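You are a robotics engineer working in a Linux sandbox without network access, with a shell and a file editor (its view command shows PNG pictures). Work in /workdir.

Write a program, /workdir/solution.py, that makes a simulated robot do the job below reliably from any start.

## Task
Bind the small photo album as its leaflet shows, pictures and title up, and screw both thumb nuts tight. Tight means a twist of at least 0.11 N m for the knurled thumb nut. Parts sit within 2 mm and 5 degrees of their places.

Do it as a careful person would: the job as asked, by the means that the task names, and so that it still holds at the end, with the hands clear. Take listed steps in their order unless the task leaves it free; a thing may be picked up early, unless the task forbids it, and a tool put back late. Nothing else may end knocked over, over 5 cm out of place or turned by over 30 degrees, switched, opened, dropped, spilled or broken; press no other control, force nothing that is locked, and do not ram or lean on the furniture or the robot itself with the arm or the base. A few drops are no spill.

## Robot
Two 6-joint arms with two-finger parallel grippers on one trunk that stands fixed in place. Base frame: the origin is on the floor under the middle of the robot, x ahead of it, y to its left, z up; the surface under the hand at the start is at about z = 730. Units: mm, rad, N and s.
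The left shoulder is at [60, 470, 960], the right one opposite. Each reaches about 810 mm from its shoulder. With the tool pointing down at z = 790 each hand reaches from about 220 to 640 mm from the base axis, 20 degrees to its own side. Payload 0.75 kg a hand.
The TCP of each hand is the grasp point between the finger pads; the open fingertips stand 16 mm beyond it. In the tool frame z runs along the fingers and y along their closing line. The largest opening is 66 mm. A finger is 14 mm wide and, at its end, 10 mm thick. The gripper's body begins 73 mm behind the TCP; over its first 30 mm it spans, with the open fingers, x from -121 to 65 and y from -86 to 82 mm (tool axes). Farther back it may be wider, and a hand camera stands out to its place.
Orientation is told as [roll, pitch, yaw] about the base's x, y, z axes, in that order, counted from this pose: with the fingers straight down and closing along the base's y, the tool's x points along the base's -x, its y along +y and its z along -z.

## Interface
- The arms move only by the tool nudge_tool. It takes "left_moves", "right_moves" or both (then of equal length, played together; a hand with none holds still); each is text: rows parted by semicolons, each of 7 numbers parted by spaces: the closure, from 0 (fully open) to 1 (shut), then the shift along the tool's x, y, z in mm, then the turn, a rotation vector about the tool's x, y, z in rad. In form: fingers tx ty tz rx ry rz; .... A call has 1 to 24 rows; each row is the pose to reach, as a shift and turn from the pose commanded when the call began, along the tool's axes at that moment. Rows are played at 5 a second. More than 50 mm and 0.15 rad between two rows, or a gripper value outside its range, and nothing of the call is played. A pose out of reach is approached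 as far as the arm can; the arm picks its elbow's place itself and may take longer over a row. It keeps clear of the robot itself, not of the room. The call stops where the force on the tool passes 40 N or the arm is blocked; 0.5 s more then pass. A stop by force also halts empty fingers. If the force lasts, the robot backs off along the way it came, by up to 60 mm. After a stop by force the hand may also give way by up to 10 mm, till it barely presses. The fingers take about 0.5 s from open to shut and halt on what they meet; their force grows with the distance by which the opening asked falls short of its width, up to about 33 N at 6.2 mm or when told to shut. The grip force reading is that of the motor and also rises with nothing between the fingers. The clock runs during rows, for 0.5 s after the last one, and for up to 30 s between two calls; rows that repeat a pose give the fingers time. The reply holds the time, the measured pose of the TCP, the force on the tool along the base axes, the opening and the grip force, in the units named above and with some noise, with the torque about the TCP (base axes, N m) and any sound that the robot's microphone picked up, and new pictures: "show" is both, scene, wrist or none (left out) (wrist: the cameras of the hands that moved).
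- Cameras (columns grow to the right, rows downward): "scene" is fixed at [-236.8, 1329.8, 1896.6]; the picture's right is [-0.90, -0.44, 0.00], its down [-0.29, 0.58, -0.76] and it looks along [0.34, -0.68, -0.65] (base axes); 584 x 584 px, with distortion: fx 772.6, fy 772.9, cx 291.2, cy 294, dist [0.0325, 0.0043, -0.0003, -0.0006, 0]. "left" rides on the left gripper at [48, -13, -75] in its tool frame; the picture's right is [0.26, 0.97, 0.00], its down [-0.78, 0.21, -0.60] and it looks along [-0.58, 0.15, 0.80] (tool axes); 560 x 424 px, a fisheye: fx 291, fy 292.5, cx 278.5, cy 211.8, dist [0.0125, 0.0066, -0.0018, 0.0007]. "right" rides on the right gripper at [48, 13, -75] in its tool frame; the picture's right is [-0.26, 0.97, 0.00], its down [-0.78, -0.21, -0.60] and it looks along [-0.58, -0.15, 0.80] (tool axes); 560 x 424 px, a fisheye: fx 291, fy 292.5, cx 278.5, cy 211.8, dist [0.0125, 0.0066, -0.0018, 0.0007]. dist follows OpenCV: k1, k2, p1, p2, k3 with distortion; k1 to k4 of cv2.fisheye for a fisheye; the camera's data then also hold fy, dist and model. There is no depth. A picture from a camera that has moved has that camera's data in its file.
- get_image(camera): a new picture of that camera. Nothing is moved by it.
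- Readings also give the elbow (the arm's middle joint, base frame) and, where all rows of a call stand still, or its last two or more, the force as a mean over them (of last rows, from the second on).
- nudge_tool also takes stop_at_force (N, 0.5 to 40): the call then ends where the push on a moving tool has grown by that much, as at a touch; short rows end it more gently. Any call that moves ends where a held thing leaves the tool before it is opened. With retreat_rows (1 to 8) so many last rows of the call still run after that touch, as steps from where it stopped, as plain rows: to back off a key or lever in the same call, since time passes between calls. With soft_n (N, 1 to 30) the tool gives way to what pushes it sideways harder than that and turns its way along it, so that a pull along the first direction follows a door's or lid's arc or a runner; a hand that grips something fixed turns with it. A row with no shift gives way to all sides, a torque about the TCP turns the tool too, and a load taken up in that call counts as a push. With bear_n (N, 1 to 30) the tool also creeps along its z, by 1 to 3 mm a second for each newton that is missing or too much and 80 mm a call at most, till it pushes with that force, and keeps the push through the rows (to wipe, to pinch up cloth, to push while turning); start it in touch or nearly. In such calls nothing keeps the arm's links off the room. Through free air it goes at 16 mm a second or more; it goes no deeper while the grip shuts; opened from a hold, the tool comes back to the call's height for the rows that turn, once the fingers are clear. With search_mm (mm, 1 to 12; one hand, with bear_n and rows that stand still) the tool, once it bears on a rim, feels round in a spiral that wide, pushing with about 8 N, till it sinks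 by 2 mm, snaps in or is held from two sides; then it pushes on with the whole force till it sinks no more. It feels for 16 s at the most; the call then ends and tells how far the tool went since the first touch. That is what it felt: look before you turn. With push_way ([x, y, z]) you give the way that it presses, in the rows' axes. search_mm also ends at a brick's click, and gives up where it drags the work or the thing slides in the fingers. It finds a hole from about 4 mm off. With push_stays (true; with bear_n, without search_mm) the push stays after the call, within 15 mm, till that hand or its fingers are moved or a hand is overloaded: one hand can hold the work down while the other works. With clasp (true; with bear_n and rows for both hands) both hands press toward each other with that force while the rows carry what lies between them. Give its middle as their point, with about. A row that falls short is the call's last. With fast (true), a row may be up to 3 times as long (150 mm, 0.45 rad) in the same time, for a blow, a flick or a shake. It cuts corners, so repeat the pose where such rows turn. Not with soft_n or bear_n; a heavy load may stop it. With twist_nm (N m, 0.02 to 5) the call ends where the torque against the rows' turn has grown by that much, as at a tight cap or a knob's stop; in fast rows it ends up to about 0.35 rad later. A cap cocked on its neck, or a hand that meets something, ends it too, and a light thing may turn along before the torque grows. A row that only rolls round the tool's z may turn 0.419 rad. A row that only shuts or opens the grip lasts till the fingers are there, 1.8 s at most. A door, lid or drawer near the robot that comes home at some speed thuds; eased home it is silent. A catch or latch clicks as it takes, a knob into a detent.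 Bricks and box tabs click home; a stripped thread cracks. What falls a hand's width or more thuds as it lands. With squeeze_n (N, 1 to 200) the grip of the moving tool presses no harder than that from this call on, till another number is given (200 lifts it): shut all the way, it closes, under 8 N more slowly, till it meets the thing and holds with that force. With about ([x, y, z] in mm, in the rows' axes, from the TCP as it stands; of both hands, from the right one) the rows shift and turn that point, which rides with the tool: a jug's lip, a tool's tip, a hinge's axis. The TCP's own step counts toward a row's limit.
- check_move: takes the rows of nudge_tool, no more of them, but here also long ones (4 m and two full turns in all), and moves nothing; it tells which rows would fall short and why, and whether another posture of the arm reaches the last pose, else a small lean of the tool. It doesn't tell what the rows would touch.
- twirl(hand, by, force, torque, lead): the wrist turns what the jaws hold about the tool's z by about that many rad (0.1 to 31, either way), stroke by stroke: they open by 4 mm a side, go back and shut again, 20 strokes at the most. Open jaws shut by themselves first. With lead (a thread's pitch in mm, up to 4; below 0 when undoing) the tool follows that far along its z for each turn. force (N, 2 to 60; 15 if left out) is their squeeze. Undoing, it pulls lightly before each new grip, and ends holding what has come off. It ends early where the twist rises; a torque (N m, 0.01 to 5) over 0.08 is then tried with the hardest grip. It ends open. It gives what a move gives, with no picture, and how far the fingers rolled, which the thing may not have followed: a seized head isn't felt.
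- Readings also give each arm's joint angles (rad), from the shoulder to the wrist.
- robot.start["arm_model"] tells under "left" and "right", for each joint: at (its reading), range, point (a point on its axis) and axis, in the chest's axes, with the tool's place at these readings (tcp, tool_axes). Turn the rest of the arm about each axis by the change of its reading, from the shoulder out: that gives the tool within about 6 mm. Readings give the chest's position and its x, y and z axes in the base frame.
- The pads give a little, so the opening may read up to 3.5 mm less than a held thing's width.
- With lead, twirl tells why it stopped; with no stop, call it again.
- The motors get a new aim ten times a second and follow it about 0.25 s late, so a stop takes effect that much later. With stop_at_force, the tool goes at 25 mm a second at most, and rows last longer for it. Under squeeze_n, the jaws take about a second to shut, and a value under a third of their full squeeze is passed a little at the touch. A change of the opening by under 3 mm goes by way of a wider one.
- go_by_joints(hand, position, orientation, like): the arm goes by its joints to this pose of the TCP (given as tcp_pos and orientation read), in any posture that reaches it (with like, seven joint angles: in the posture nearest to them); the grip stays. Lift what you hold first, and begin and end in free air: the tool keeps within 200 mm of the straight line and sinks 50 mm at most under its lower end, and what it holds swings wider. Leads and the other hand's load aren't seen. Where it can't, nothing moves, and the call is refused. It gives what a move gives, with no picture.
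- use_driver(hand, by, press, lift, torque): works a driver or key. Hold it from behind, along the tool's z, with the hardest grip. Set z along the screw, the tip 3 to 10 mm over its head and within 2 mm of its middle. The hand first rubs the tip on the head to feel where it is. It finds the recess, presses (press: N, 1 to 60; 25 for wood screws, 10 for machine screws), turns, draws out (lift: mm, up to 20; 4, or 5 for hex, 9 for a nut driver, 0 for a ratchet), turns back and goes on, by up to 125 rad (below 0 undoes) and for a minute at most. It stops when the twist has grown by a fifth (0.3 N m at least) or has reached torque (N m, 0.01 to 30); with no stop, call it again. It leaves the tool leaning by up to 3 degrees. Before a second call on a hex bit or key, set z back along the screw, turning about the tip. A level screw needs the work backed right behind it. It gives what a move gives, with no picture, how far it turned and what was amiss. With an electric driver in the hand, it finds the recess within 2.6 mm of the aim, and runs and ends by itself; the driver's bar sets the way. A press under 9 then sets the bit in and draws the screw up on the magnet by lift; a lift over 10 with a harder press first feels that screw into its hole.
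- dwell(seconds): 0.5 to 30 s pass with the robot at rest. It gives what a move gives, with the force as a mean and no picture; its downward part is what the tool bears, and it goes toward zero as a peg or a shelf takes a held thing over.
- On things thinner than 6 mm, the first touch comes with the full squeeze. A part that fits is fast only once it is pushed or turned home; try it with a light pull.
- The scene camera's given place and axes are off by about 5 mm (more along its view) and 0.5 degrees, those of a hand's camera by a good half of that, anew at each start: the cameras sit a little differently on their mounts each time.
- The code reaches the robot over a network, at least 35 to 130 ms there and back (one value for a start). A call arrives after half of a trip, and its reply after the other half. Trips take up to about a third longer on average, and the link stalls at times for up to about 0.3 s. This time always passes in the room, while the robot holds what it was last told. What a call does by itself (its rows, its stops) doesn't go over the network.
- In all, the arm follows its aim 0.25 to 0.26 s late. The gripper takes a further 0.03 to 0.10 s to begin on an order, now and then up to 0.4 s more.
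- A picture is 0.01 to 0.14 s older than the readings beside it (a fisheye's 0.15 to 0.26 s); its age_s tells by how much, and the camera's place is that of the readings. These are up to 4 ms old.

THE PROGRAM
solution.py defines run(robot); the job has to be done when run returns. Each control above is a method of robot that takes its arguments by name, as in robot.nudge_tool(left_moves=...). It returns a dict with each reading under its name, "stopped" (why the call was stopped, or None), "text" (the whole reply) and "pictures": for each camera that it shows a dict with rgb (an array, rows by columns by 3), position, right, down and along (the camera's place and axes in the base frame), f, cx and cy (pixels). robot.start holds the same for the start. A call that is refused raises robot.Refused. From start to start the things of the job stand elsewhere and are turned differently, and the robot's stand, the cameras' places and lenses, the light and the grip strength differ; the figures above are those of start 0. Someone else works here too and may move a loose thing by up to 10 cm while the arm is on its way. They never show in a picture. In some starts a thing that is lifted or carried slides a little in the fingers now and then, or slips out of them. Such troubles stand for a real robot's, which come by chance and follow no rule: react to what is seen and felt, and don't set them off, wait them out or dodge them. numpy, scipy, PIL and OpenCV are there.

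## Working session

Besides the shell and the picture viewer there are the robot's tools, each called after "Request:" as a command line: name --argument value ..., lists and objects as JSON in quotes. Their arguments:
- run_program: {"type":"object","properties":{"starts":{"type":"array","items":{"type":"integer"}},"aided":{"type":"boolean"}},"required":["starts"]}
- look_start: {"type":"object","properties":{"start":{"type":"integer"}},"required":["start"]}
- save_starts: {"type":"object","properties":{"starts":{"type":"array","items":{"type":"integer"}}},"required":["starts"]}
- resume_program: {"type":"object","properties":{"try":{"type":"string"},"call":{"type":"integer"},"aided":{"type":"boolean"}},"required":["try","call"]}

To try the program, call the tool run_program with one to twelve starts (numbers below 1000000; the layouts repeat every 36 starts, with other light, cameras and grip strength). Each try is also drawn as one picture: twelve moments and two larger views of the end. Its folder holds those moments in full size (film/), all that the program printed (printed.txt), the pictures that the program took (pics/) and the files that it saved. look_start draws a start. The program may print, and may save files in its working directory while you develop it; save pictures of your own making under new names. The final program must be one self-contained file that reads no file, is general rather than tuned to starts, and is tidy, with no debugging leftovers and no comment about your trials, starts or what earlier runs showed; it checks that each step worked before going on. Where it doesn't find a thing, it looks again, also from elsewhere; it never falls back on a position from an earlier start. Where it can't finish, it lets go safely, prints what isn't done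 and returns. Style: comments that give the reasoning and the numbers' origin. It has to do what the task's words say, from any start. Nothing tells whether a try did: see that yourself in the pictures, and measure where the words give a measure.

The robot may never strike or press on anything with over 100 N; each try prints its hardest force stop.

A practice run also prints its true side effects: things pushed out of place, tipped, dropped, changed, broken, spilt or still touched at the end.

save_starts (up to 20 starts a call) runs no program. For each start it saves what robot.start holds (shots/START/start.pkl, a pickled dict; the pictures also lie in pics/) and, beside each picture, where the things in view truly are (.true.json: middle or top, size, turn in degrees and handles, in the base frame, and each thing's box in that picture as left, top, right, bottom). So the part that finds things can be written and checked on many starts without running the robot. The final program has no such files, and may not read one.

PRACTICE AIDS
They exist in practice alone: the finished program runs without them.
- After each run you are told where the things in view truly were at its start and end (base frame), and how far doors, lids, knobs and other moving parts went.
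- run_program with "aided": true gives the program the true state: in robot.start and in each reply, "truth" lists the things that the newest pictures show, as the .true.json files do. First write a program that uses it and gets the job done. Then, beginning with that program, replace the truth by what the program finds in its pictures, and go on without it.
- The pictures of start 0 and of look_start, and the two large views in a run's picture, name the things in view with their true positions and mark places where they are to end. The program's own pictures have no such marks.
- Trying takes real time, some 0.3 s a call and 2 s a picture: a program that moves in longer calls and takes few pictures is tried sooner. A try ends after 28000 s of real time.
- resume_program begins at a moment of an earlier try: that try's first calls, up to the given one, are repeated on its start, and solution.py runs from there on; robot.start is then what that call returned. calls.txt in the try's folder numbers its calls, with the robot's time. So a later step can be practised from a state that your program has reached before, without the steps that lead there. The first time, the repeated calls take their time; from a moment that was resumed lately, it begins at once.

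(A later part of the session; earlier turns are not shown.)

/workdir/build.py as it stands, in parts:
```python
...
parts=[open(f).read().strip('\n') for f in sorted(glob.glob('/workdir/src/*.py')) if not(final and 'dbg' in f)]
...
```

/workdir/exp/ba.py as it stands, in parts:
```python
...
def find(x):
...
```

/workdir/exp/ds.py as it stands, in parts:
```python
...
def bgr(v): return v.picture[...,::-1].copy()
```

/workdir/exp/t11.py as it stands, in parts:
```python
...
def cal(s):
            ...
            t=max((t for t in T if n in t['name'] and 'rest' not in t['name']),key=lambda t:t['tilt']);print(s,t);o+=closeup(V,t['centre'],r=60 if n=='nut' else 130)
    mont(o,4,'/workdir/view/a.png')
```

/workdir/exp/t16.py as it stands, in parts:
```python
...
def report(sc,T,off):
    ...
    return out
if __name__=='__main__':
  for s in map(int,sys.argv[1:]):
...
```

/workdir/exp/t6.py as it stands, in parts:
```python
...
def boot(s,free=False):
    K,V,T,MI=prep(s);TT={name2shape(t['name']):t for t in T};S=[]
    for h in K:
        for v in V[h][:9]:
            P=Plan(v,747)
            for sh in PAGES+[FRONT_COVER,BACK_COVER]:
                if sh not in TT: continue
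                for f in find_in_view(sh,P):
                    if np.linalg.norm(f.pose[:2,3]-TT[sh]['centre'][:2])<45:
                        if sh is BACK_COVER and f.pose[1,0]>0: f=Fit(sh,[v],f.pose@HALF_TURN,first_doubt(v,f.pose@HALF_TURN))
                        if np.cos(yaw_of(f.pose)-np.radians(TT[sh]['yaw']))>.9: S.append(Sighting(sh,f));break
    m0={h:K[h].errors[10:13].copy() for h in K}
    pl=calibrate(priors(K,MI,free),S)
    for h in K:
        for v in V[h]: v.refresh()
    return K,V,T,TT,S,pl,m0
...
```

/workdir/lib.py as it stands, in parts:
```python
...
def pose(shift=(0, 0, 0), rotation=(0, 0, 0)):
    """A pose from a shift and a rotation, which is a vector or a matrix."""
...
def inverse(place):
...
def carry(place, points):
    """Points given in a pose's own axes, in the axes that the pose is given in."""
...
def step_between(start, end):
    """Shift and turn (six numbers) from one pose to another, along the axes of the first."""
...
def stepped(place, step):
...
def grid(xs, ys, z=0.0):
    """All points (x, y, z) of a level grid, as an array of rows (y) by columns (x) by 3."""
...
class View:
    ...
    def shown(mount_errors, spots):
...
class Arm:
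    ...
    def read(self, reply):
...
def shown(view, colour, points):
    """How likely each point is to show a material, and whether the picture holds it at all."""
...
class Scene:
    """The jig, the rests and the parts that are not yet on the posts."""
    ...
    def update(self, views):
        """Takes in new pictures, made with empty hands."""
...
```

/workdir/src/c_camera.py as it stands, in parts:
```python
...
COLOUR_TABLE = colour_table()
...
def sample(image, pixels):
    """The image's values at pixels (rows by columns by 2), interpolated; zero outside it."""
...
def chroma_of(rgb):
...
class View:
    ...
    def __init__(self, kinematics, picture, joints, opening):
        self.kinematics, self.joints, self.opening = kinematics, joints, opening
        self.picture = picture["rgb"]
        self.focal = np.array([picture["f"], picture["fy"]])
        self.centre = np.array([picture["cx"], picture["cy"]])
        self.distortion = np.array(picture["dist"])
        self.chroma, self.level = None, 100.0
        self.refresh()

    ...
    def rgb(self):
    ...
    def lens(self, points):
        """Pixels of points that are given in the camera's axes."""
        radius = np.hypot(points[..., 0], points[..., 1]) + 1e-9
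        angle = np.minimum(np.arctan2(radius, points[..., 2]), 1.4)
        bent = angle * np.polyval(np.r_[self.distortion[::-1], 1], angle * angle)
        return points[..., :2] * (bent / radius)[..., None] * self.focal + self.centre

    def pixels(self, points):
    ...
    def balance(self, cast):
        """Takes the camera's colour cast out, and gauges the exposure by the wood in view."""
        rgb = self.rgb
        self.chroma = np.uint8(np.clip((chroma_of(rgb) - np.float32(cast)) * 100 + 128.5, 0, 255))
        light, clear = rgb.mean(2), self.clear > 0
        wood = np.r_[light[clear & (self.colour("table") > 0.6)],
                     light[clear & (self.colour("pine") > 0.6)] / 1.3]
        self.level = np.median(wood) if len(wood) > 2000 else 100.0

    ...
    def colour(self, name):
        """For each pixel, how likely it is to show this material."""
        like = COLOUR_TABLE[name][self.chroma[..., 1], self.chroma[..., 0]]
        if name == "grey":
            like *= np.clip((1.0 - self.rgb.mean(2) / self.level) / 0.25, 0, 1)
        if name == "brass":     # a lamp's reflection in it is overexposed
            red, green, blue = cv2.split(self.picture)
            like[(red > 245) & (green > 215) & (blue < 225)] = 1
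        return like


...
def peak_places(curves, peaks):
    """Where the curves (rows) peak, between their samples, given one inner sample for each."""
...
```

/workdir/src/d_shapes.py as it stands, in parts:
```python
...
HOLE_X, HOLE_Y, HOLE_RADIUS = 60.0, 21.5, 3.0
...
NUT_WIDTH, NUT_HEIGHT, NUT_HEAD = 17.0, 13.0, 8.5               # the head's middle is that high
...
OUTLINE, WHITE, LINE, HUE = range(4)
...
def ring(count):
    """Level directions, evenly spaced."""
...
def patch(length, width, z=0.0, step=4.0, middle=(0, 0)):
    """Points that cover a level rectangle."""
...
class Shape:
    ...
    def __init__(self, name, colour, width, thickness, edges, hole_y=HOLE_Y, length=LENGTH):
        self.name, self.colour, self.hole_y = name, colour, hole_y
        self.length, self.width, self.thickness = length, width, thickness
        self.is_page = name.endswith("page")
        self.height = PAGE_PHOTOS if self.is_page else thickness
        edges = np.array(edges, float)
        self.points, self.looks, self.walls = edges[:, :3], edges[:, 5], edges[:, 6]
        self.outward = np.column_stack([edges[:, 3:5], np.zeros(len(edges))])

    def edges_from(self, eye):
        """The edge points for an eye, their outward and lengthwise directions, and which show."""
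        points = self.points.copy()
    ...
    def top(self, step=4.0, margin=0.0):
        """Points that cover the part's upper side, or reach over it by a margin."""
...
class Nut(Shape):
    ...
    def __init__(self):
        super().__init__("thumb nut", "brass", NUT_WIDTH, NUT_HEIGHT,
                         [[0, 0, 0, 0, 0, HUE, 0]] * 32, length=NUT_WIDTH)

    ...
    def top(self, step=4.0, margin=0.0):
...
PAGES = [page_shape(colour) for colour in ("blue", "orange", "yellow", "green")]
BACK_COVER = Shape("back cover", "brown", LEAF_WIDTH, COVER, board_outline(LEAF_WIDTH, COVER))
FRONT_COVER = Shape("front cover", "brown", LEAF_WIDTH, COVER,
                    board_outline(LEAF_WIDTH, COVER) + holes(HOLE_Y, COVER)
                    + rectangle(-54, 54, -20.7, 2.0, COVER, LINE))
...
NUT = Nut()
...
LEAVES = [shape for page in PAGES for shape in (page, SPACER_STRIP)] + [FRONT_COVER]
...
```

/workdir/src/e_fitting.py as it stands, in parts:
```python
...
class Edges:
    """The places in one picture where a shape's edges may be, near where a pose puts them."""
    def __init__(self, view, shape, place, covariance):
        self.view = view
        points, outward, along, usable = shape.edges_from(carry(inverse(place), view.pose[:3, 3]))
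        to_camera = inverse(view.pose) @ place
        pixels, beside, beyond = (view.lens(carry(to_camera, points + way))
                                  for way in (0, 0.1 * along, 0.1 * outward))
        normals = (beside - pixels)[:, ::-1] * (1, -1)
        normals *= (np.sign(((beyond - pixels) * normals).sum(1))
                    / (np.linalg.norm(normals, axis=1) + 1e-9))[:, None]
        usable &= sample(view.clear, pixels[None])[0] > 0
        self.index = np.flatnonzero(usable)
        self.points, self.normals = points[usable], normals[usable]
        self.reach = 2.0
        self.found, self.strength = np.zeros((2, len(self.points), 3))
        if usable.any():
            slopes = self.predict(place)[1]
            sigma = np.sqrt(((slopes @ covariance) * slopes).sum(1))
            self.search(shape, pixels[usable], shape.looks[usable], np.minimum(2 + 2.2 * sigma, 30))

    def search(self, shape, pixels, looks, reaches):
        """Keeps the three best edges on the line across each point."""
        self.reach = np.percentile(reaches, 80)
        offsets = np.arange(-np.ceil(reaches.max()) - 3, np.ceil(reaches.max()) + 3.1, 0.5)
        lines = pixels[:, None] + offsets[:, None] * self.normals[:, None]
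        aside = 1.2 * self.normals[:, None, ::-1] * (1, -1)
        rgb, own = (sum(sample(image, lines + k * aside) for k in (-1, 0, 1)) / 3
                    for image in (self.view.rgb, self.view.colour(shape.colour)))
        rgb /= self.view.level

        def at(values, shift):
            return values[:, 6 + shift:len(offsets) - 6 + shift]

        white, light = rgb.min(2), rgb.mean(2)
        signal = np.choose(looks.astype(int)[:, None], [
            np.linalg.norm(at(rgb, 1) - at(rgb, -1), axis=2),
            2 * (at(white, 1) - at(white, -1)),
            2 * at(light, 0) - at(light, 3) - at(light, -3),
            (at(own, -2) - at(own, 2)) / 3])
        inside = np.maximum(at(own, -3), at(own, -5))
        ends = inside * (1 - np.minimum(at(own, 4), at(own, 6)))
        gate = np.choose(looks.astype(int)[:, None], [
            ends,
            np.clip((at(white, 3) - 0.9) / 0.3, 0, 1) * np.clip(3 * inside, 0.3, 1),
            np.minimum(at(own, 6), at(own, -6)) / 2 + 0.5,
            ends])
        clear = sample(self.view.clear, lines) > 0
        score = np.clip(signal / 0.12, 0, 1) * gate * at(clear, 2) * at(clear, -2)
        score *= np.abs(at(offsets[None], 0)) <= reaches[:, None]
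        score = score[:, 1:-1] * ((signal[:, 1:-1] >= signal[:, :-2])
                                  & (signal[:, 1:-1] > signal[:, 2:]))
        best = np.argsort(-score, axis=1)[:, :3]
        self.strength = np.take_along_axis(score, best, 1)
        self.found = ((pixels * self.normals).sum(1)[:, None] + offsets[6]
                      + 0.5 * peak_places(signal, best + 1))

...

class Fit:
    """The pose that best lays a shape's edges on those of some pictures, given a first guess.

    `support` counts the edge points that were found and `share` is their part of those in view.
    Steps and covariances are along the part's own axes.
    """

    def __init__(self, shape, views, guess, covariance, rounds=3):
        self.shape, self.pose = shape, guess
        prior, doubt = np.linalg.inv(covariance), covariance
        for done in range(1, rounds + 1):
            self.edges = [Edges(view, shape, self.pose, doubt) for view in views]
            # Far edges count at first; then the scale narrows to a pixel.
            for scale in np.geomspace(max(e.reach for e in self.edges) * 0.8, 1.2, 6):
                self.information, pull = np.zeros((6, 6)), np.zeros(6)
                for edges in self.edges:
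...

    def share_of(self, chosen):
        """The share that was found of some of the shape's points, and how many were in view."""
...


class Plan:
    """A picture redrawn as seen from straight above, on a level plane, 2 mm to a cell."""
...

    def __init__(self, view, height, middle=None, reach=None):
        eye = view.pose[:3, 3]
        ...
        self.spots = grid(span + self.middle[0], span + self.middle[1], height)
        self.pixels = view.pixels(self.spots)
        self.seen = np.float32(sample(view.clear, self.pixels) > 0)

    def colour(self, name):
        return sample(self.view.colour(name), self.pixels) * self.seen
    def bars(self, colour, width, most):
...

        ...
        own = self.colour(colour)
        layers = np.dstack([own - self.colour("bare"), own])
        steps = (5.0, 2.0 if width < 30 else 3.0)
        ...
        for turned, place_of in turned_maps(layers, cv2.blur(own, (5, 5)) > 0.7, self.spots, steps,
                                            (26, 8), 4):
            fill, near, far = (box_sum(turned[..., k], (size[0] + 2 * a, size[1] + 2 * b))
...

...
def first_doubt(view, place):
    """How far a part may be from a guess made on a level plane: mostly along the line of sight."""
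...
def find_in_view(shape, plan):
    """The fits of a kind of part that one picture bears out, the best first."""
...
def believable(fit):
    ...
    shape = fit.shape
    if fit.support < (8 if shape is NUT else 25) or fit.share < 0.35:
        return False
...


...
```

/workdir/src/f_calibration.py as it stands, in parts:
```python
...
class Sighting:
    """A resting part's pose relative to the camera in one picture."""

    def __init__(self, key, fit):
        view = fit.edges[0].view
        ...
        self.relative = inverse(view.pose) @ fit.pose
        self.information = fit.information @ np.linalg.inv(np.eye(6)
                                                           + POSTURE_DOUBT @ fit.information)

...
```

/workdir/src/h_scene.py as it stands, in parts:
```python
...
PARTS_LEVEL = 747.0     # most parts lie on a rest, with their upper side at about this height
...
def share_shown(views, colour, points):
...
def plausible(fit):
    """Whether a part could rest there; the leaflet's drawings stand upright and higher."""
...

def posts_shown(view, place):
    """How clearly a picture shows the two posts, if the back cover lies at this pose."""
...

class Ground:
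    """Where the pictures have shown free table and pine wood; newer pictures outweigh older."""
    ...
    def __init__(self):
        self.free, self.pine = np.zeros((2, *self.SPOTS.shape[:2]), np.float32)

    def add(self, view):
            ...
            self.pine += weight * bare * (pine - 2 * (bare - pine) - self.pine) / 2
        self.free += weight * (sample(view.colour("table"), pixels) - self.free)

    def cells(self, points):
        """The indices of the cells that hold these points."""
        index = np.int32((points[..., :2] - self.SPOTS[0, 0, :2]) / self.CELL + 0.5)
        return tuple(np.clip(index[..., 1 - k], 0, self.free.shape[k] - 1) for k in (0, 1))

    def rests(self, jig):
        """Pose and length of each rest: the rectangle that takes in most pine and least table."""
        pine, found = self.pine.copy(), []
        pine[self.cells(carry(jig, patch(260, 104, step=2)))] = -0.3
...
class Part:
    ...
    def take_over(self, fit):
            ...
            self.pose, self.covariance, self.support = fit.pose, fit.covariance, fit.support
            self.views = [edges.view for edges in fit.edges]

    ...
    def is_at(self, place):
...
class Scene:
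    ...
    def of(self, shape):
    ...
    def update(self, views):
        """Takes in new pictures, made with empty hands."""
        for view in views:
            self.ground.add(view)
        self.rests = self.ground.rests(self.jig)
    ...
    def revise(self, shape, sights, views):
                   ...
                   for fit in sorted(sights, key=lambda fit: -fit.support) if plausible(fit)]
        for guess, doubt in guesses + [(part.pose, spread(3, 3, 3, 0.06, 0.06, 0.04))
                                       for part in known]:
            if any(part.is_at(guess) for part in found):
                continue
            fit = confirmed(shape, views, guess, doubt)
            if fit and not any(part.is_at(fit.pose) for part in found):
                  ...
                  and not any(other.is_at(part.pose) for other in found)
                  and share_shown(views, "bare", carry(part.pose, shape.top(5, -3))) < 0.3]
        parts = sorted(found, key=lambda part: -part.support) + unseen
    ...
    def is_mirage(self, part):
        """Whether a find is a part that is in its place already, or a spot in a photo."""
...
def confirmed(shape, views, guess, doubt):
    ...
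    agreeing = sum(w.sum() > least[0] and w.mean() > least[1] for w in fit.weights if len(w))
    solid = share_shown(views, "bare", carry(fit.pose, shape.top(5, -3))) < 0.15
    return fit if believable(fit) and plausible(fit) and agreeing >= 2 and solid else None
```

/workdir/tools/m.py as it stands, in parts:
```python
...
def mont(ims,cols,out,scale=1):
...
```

```bash
cd /workdir && python - <<'E'
p='src/d_shapes.py';s=open(p).read()
s=s.replace('''        self.outward = np.column_stack([edges[:, 3:5], np.zeros(len(edges))])
''','''        self.outward = np.column_stack([edges[:, 3:5], np.zeros(len(edges))])
        # Points that are sure to show the part's own colour.
        self.core = patch(length - 10, 2, thickness, middle=(0, 0.9 * hole_y))
''')
s=s.replace("[[0, 0, 0, 0, 0, HUE, 0]] * 32, length=NUT_WIDTH)","[[0, 0, 0, 0, 0, HUE, 0]] * 32, 0.0, NUT_WIDTH)\n        self.core = ring(6) * 3 + (0, 0, NUT_HEAD)")
open(p,'w').write(s)

p='src/c_camera.py';s=open(p).read()
s=s.replace('''        bent = angle * np.polyval(np.r_[self.distortion[::-1], 1], angle * angle)
''','''        (k1, k2, k3, k4), square = self.distortion, angle * angle
        bent = angle * (1 + square * (k1 + square * (k2 + square * (k3 + square * k4))))
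''')
s=s.replace("self.chroma, self.level = None, 100.0","self.chroma, self.level, self.sightings = None, 100.0, {}")
s=s.replace("like = COLOUR_TABLE[name][self.chroma[..., 1], self.chroma[..., 0]]","like = COLOUR_TABLE[name].take(self.chroma)")
s=s.replace('''        self.chroma = np.uint8(np.clip((chroma_of(rgb) - np.float32(cast)) * 100 + 128.5, 0, 255))
''','''        steps = np.uint16(np.clip((chroma_of(rgb) - np.float32(cast)) * 100 + 128.5, 0, 255))
        self.chroma = steps[..., 0] + 256 * steps[..., 1]       # an index into the colour table
''')
s=s.replace("(1.0 - self.rgb.mean(2) / self.level)","(1.0 - self.rgb[..., 1] / self.level)")
s=s.replace("light, clear = rgb.mean(2), self.clear > 0","light, clear = rgb @ np.full(3, 1 / 3, np.float32), self.clear > 0")
open(p,'w').write(s)

p='src/e_fitting.py';s=open(p).read()
old=s[s.index("        self.reach = 2.0\n"):s.index("    def search(")]
new='''        self.reach = 2.0
        self.found, self.strength = np.zeros((2, len(self.points), 3))
        # How far each edge moves across its line with a step of the pose.
        steps = np.vstack([np.zeros(3), np.eye(3) * 0.01])[:, None]
        across = (view.lens(carry(to_camera, self.points + steps)) * self.normals).sum(2)
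        shifts = (across[1:] - across[0]).T / 0.01
        self.slopes = np.hstack([shifts, np.cross(self.points, shifts)])
        if usable.any():
            sigma = np.sqrt(((self.slopes @ covariance) * self.slopes).sum(1))
            self.search(shape, pixels[usable], shape.looks[usable], np.minimum(2 + 2.2 * sigma, 30))

'''
s=s.replace(old,new)
old=s[s.index("        self.found = ((pixels"):s.index("class Fit:")]
new='''        self.found = offsets[6] + 0.5 * peak_places(signal, best + 1)

    def match(self, step, scale):
        """After a step of the pose: for each point, the likeliest edge's distance and weight."""
        misses = self.found - (self.slopes @ step)[:, None]
        weights = self.strength / (1 + (misses / scale) ** 2) ** 2
        rows, best = np.arange(len(misses)), weights.argmax(1)
        return misses[rows, best], weights[rows, best]


'''
s=s.replace(old,new)
old=s[s.index("    def __init__(self, shape, views, guess, covariance, rounds=3):"):s.index("    def share_of(")]
new='''    def __init__(self, shape, views, guess, covariance):
        self.shape, self.views, self.pose = shape, views, guess
        prior, doubt = np.linalg.inv(covariance), covariance
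        for done in (1, 2, 3):
            self.edges = [Edges(view, shape, self.pose, doubt) for view in views]
            gone, step = step_between(guess, self.pose), np.zeros(6)
            # Far edges count at first; then the scale narrows to a pixel.
            for scale in np.geomspace(max(e.reach for e in self.edges) * 0.8, 1.2, 7):
                self.information, pull = np.zeros((6, 6)), np.zeros(6)
                for edges in self.edges:
                    misses, weights = edges.match(step, scale)
                    weighted = edges.slopes.T * weights / max(scale / 2, 1) ** 2
                    self.information += weighted @ edges.slopes
                    pull += weighted @ misses
                self.covariance = np.linalg.inv(self.information + prior)
                step = step + self.covariance @ (pull - prior @ (gone + step))
            self.pose = stepped(self.pose, step)
            self.weights = [edges.match(step, 1.8)[1] for edges in self.edges]
            self.support = sum(weights.sum() for weights in self.weights)
            self.share = self.support / max(1, sum(map(len, self.weights)))
            if self.share < 0.15:
                break
            doubt = 2 * self.covariance + covariance * 0.1 ** done

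'''
s=s.replace(old,new)
s=s.replace("        white, light = rgb.min(2), rgb.mean(2)\n","        red, green, blue = cv2.split(rgb)\n        white, light = np.minimum(np.minimum(red, green), blue), (red + green + blue) / 3\n")
s=s.replace("            np.linalg.norm(at(rgb, 1) - at(rgb, -1), axis=2),\n","            np.sqrt(sum((at(tone, 1) - at(tone, -1)) ** 2 for tone in (red, green, blue))),\n")
s=s.replace('''        self.seen = np.float32(sample(view.clear, self.pixels) > 0)
''','''        self.seen = np.float32(sample(view.clear, self.pixels) > 0)
        self.bare = self.colour("bare")
''')
s=s.replace('own - self.colour("bare"), own]','own - self.bare, own]')
s=s.replace("self.pixels = view.pixels(self.spots)","self.pixels = np.float32(view.pixels(self.spots))")
s=s.replace("(26, 8), 4):","(26, 8), 5):")
old=s[s.index("    def __init__(self, view, height, middle=None"):s.index("        self.pixels = np.float32")]
new='''    def __init__(self, view, height):
        eye = view.pose[:3, 3]
        reach = 1.6 * (eye[2] - height)     # to about 60 degrees off the plumb line
        span = np.arange(-reach, reach, self.CELL)
        self.view, self.spots = view, grid(span + eye[0], span + eye[1], height)
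'''
s=s.replace(old,new)
open(p,'w').write(s)

p='src/f_calibration.py';s=open(p).read()
old=s[s.index("    def __init__(self, key, fit):"):s.index("        self.information = fit")]
new='''    def __init__(self, fit):
        view = fit.views[0]
        self.key, self.kinematics, self.joints = fit.shape, view.kinematics, view.joints
        self.relative, self.support = inverse(view.pose) @ fit.pose, fit.support
'''
s=s.replace(old,new)
open(p,'w').write(s)

p='src/h_scene.py';s=open(p).read()
old=s[s.index("def posts_shown("):s.index("class Ground:")]
new='''def sightings_in(view, shapes):
    """What a picture shows of these kinds of parts. The finds stay with the picture."""
    unsought = [shape for shape in shapes if shape not in view.sightings]
    plan = Plan(view, PARTS_LEVEL) if unsought else None
    for shape in unsought:
        view.sightings[shape] = [Sighting(fit) for fit in find_in_view(shape, plan)
                                 if plausible(fit)]
    return [sighting for shape in shapes for sighting in view.sightings[shape]]


def jig_shown(view, place):
    """How clearly a picture shows pine around the back cover and posts on it, if it lies so."""
    rim = np.vstack([patch(190, 0, middle=(0, 42 * a)) for a in (-1, 1)])
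    posts = [np.array([(x, HOLE_Y, z) for z in range(10, 33, 2)]) for x in (-HOLE_X, HOLE_X)]
    return (share_shown([view], "pine", carry(place, rim))
            * min(share_shown([view], "brass", carry(place, post)) for post in posts)) ** 2


def landmarks(views):
    """Sightings of the covers and pages, for a calibration; as yet they may differ by 45 mm."""
    shapes, chosen = [BACK_COVER, FRONT_COVER, *PAGES], []
    finds = [(view, sighting) for view in views for sighting in sightings_in(view, shapes)]
    for shape in shapes:
        own = sorted(((view, s, s.place()) for view, s in finds if s.key is shape),
                     key=lambda find: find[1].support)
        votes = np.array([jig_shown(view, place) if shape is BACK_COVER else sighting.support
                          for view, sighting, place in own])
        if len(own) and votes.max() > 0.05:
            agree = np.array([[np.linalg.norm((a - b)[:2, 3]) < 45 and a[:3, 0] @ b[:3, 0] > 0.9
                               for *_, a in own] for *_, b in own])
            best = itertools.compress(own, agree[np.argmax(agree @ votes)])
            chosen += {view: sighting for view, sighting, _ in best}.values()
    return chosen


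'''
s=s.replace(old,new)
s=s.replace('''        self.free, self.pine = np.zeros((2, *self.SPOTS.shape[:2]), np.float32)
''','''        self.free, self.pine, self.table = np.zeros((3, *self.SPOTS.shape[:2]), np.float32)
''')
s=s.replace('''        self.free += weight * (sample(view.colour("table"), pixels) - self.free)
''','''        self.free += weight * (sample(view.colour("table"), pixels) - self.free)
        # The table is what lies between the larger patches of its wood.
        wood = cv2.findNonZero(np.uint8(cv2.blur(self.free, (9, 9)) > 0.6))
        if wood is not None:
            cv2.fillConvexPoly(self.table, cv2.convexHull(wood), 1)
''')
s=s.replace("pine, found = self.pine.copy(), []","pine, found = self.pine * self.table, []")
s=s.replace("self.views = [edges.view for edges in fit.edges]","self.views = fit.views")
old=s[s.index("        for view in views:\n            self.ground.add"):s.index("        for guess, doubt in guesses +")]
new='''        shapes, finds = dict.fromkeys(LEAVES[len(self.stacked):] + [NUT]), []
        for view in views:
            self.ground.add(view)
            finds += [(view, sighting) for sighting in sightings_in(view, shapes)]
        self.rests = self.ground.rests(self.jig)
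        finds.sort(key=lambda find: -find[1].support)
        self.parts = [part for shape in shapes for part in self.revise(shape, finds, views)]
        self.parts = [part for part in self.parts if not self.is_mirage(part)]

    def revise(self, shape, finds, views):
        """The parts of one kind: those that the pictures confirm or at least don't rule out."""
        known, found = self.of(shape), []
        guesses = [(s.place(), first_doubt(view, s.place())) for view, s in finds if s.key is shape]
'''
s=s.replace(old,new)
s=s.replace('''            if any(part.is_at(guess) for part in found):
                continue
''','''            on_table = self.ground.table[self.ground.cells(guess[:3, 3])]
            if not on_table or any(part.is_at(guess) for part in found):
                continue
''')
s=s.replace("carry(part.pose, shape.top(5, -3))) < 0.3","carry(part.pose, shape.core)) < 0.35")
s=s.replace("carry(fit.pose, shape.top(5, -3))) < 0.15","carry(fit.pose, shape.core)) < 0.2")
open(p,'w').write(s)
E
cd exp; sed -i 's/Sighting(sh,f)/Sighting(f)/' t6.py; python ../build.py lib; export NB=1 OMP_NUM_THREADS=1; (python t16.py 2 5 7 10 12 19 > /tmp/a.txt 2>&1 &) ; python t16.py 23 24 25 27 28 35; sleep 8; cat /tmp/a.txt
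```

```text
23 43 t 8 2 7 jig [-0.  2.  0.] -90.0 gre err[-1.  1.  0.] dl8|spa err[-1.  2.  1.] dl13|thu err[ 1. -2. -4.] dl-5|on: ye>sp th>or
24 51 t 7 2 8 jig [5. 1. 0.] -90.0 thu err[ 2.  0. -3.] dl3|thu err[-0. -3. -5.] dl-74|page rest err[ 5. -2.] 2|on: bl>sp ye>sp
25 62 t 10 3 8 jig [-3.  3.  0.] -89.0 thu err[ 2.  1. -1.] dl-17|on: th>or
27 48 t 9 3 8 jig [-3. -1.  0.] -90.0 thu err[ 0.  0. -3.] dl-79|on: bl>sp bl>sp sp>bl
28 56 t 8 2 6 jig [ 6. -2.  0.] -90.0 spa err[-0. -0.  1.] dl15|spa err[ 1.  0. -3.] dl-52|thu err[ 0.  1. -1.] dl7|on: ye>sp ye>sp
35 50 t 6 2 10 jig [-9. -2.  0.] -90.0 spa err[ 0. -0.  0.] dl6|thu err[-0. -0. -3.] dl8|on: sp>sp ye>sp
233 MB
2 54 t 11 2 7 jig [-1.  1.  0.] -90.0 spa err[-2.  1. -1.] dl15|ora err[ 2. -1. -3.] dl0|spa err[-3. -0. -4.] dl0|spa err[-2.  0. -3.] dl2|spa err[-1.  0. -3.] dl0|thu err[ 0. -0. -8.] dl-6|on: th>gr
5 48 t 10 2 7 jig [ 3. -3.  0.] -90.0 ora err[-1. -1. -3.] dl0|gre err[ 1. -2. -3.] dl0|MISS thu[289.0, -73.0, 737.0] t0|thu err[ 1. -1. -4.] dl4|on: ye>sp ye>sp
7 47 t 9 2 9 jig [ 1. -4.  0.] -91.0 spa err[ 3. -1. -0.] dl17|on: ye>sp
10 45 t 11 3 10 jig [-1. -2.  0.] -90.0 MISS spa[280.0, 284.0, 747.0] t0|MISS spa[324.0, 291.0, 747.0] t0|spa err[ 1. -0.  0.] dl10|gre err[-2. -1. -2.] dl9|MISS spa[476.0, 97.0, 747.0] t15|on: 
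12 44 t 7 2 6 jig [-1. -4.  0.] -90.0 MISS spa[432.0, 327.0, 743.0] t6|MISS spa[543.0, 293.0, 740.0] t6|on: bl>sp
19 52 t 8 1 7 jig [-2. -0.  0.] -90.0 spa err[-1.  1.  3.] dl13|thu err[-0. -0. -1.] dl9|thu err[ 0. -0. -3.] dl5|on: or>th ye>sp
235 MB
```

```bash
cd /workdir && sed -i 's/or fit.share < 0.35:/or fit.share < (0.25 if shape is SPACER_STRIP else 0.35):/' src/e_fitting.py && cd exp && cat > t19.py <<'E'
from t11 import *
from t16 import report
def outline(I,v,p,col=(0,255,0)):
    sh=p.shape;c=np.array([(-1,-1),(1,-1),(1,1),(-1,1),(-1,-1)])*(sh.length/2,sh.width/2);q=np.vstack([np.linspace(a,b,8) for a,b in zip(c,c[1:])])
    cv2.polylines(I,[np.int32(v.pixels(carry(p.pose,np.c_[q,np.full(len(q),sh.thickness)]))*8)],True,col,1,cv2.LINE_AA,3)
if __name__=='__main__':
  o=[]
  for s,c in((5,(300,400,745)),(27,(320,280,745)),(35,(400,140,745)),(10,(320,290,745)),(10,(470,80,745)),(12,(480,300,745))):
    K,V,T,pl=cal(s);vs=[v for h in V for v in V[h][:9]];sc=Scene(pl['back cover']);sc.update(vs);c=np.array(c,float)
    tj=[t for t in T if 'back c' in t['name']][0];off=sc.jig[:3,3]+(0,0,18)-tj['centre'];print(s,report(sc,T,off))
    v=max(vs,key=lambda v:shown(v,'bare',c+patch(200,200,0,20))[1].mean()/np.linalg.norm(v.pose[:3,3]-c));I=bgr(v)
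    for p in sc.parts: outline(I,v,p)
    o.append(cv2.resize(cv2.getRectSubPix(I,(330,250),tuple(map(float,np.clip(v.pixels(c),(165,125),(395,299))))),None,fx=1.7,fy=1.7,interpolation=cv2.INTER_CUBIC))
  mont(o,3,'/workdir/view/a.png')
E
OMP_NUM_THREADS=1 python t19.py
```

```text
5 ['MISS spa[246.0, 390.0, 755.0] t9', 'ora err[-1. -1. -3.] dl0', 'MISS thu[289.0, -73.0, 737.0] t0', 'FALSE spa[249. 348. 760.] n125', 'on: bl>sp ye>sp ye>sp']
27 ['fro err[ 1. -0. -3.] dl1', 'thu err[ 0.  0. -3.] dl-79', 'on: bl>sp bl>sp sp>bl']
35 ['spa err[ 1. -0.  0.] dl6', 'thu err[-1. -1. -2.] dl8', 'on: sp>sp ye>sp']
10 ['MISS spa[324.0, 291.0, 747.0] t0', 'spa err[ 1. -0.  0.] dl10', 'gre err[-2. -0. -1.] dl9', 'MISS spa[476.0, 97.0, 747.0] t15', 'FALSE spa[531. 164. 756.] n117', 'on: or>sp ye>sp fr>sp']
10 ['MISS spa[324.0, 291.0, 747.0] t0', 'spa err[ 1. -0.  0.] dl10', 'gre err[-2. -0. -1.] dl9', 'MISS spa[476.0, 97.0, 747.0] t15', 'FALSE spa[531. 164. 756.] n117', 'on: or>sp ye>sp fr>sp']
12 ['MISS spa[432.0, 327.0, 743.0] t6', 'MISS spa[543.0, 293.0, 740.0] t6', 'on: bl>sp']
```

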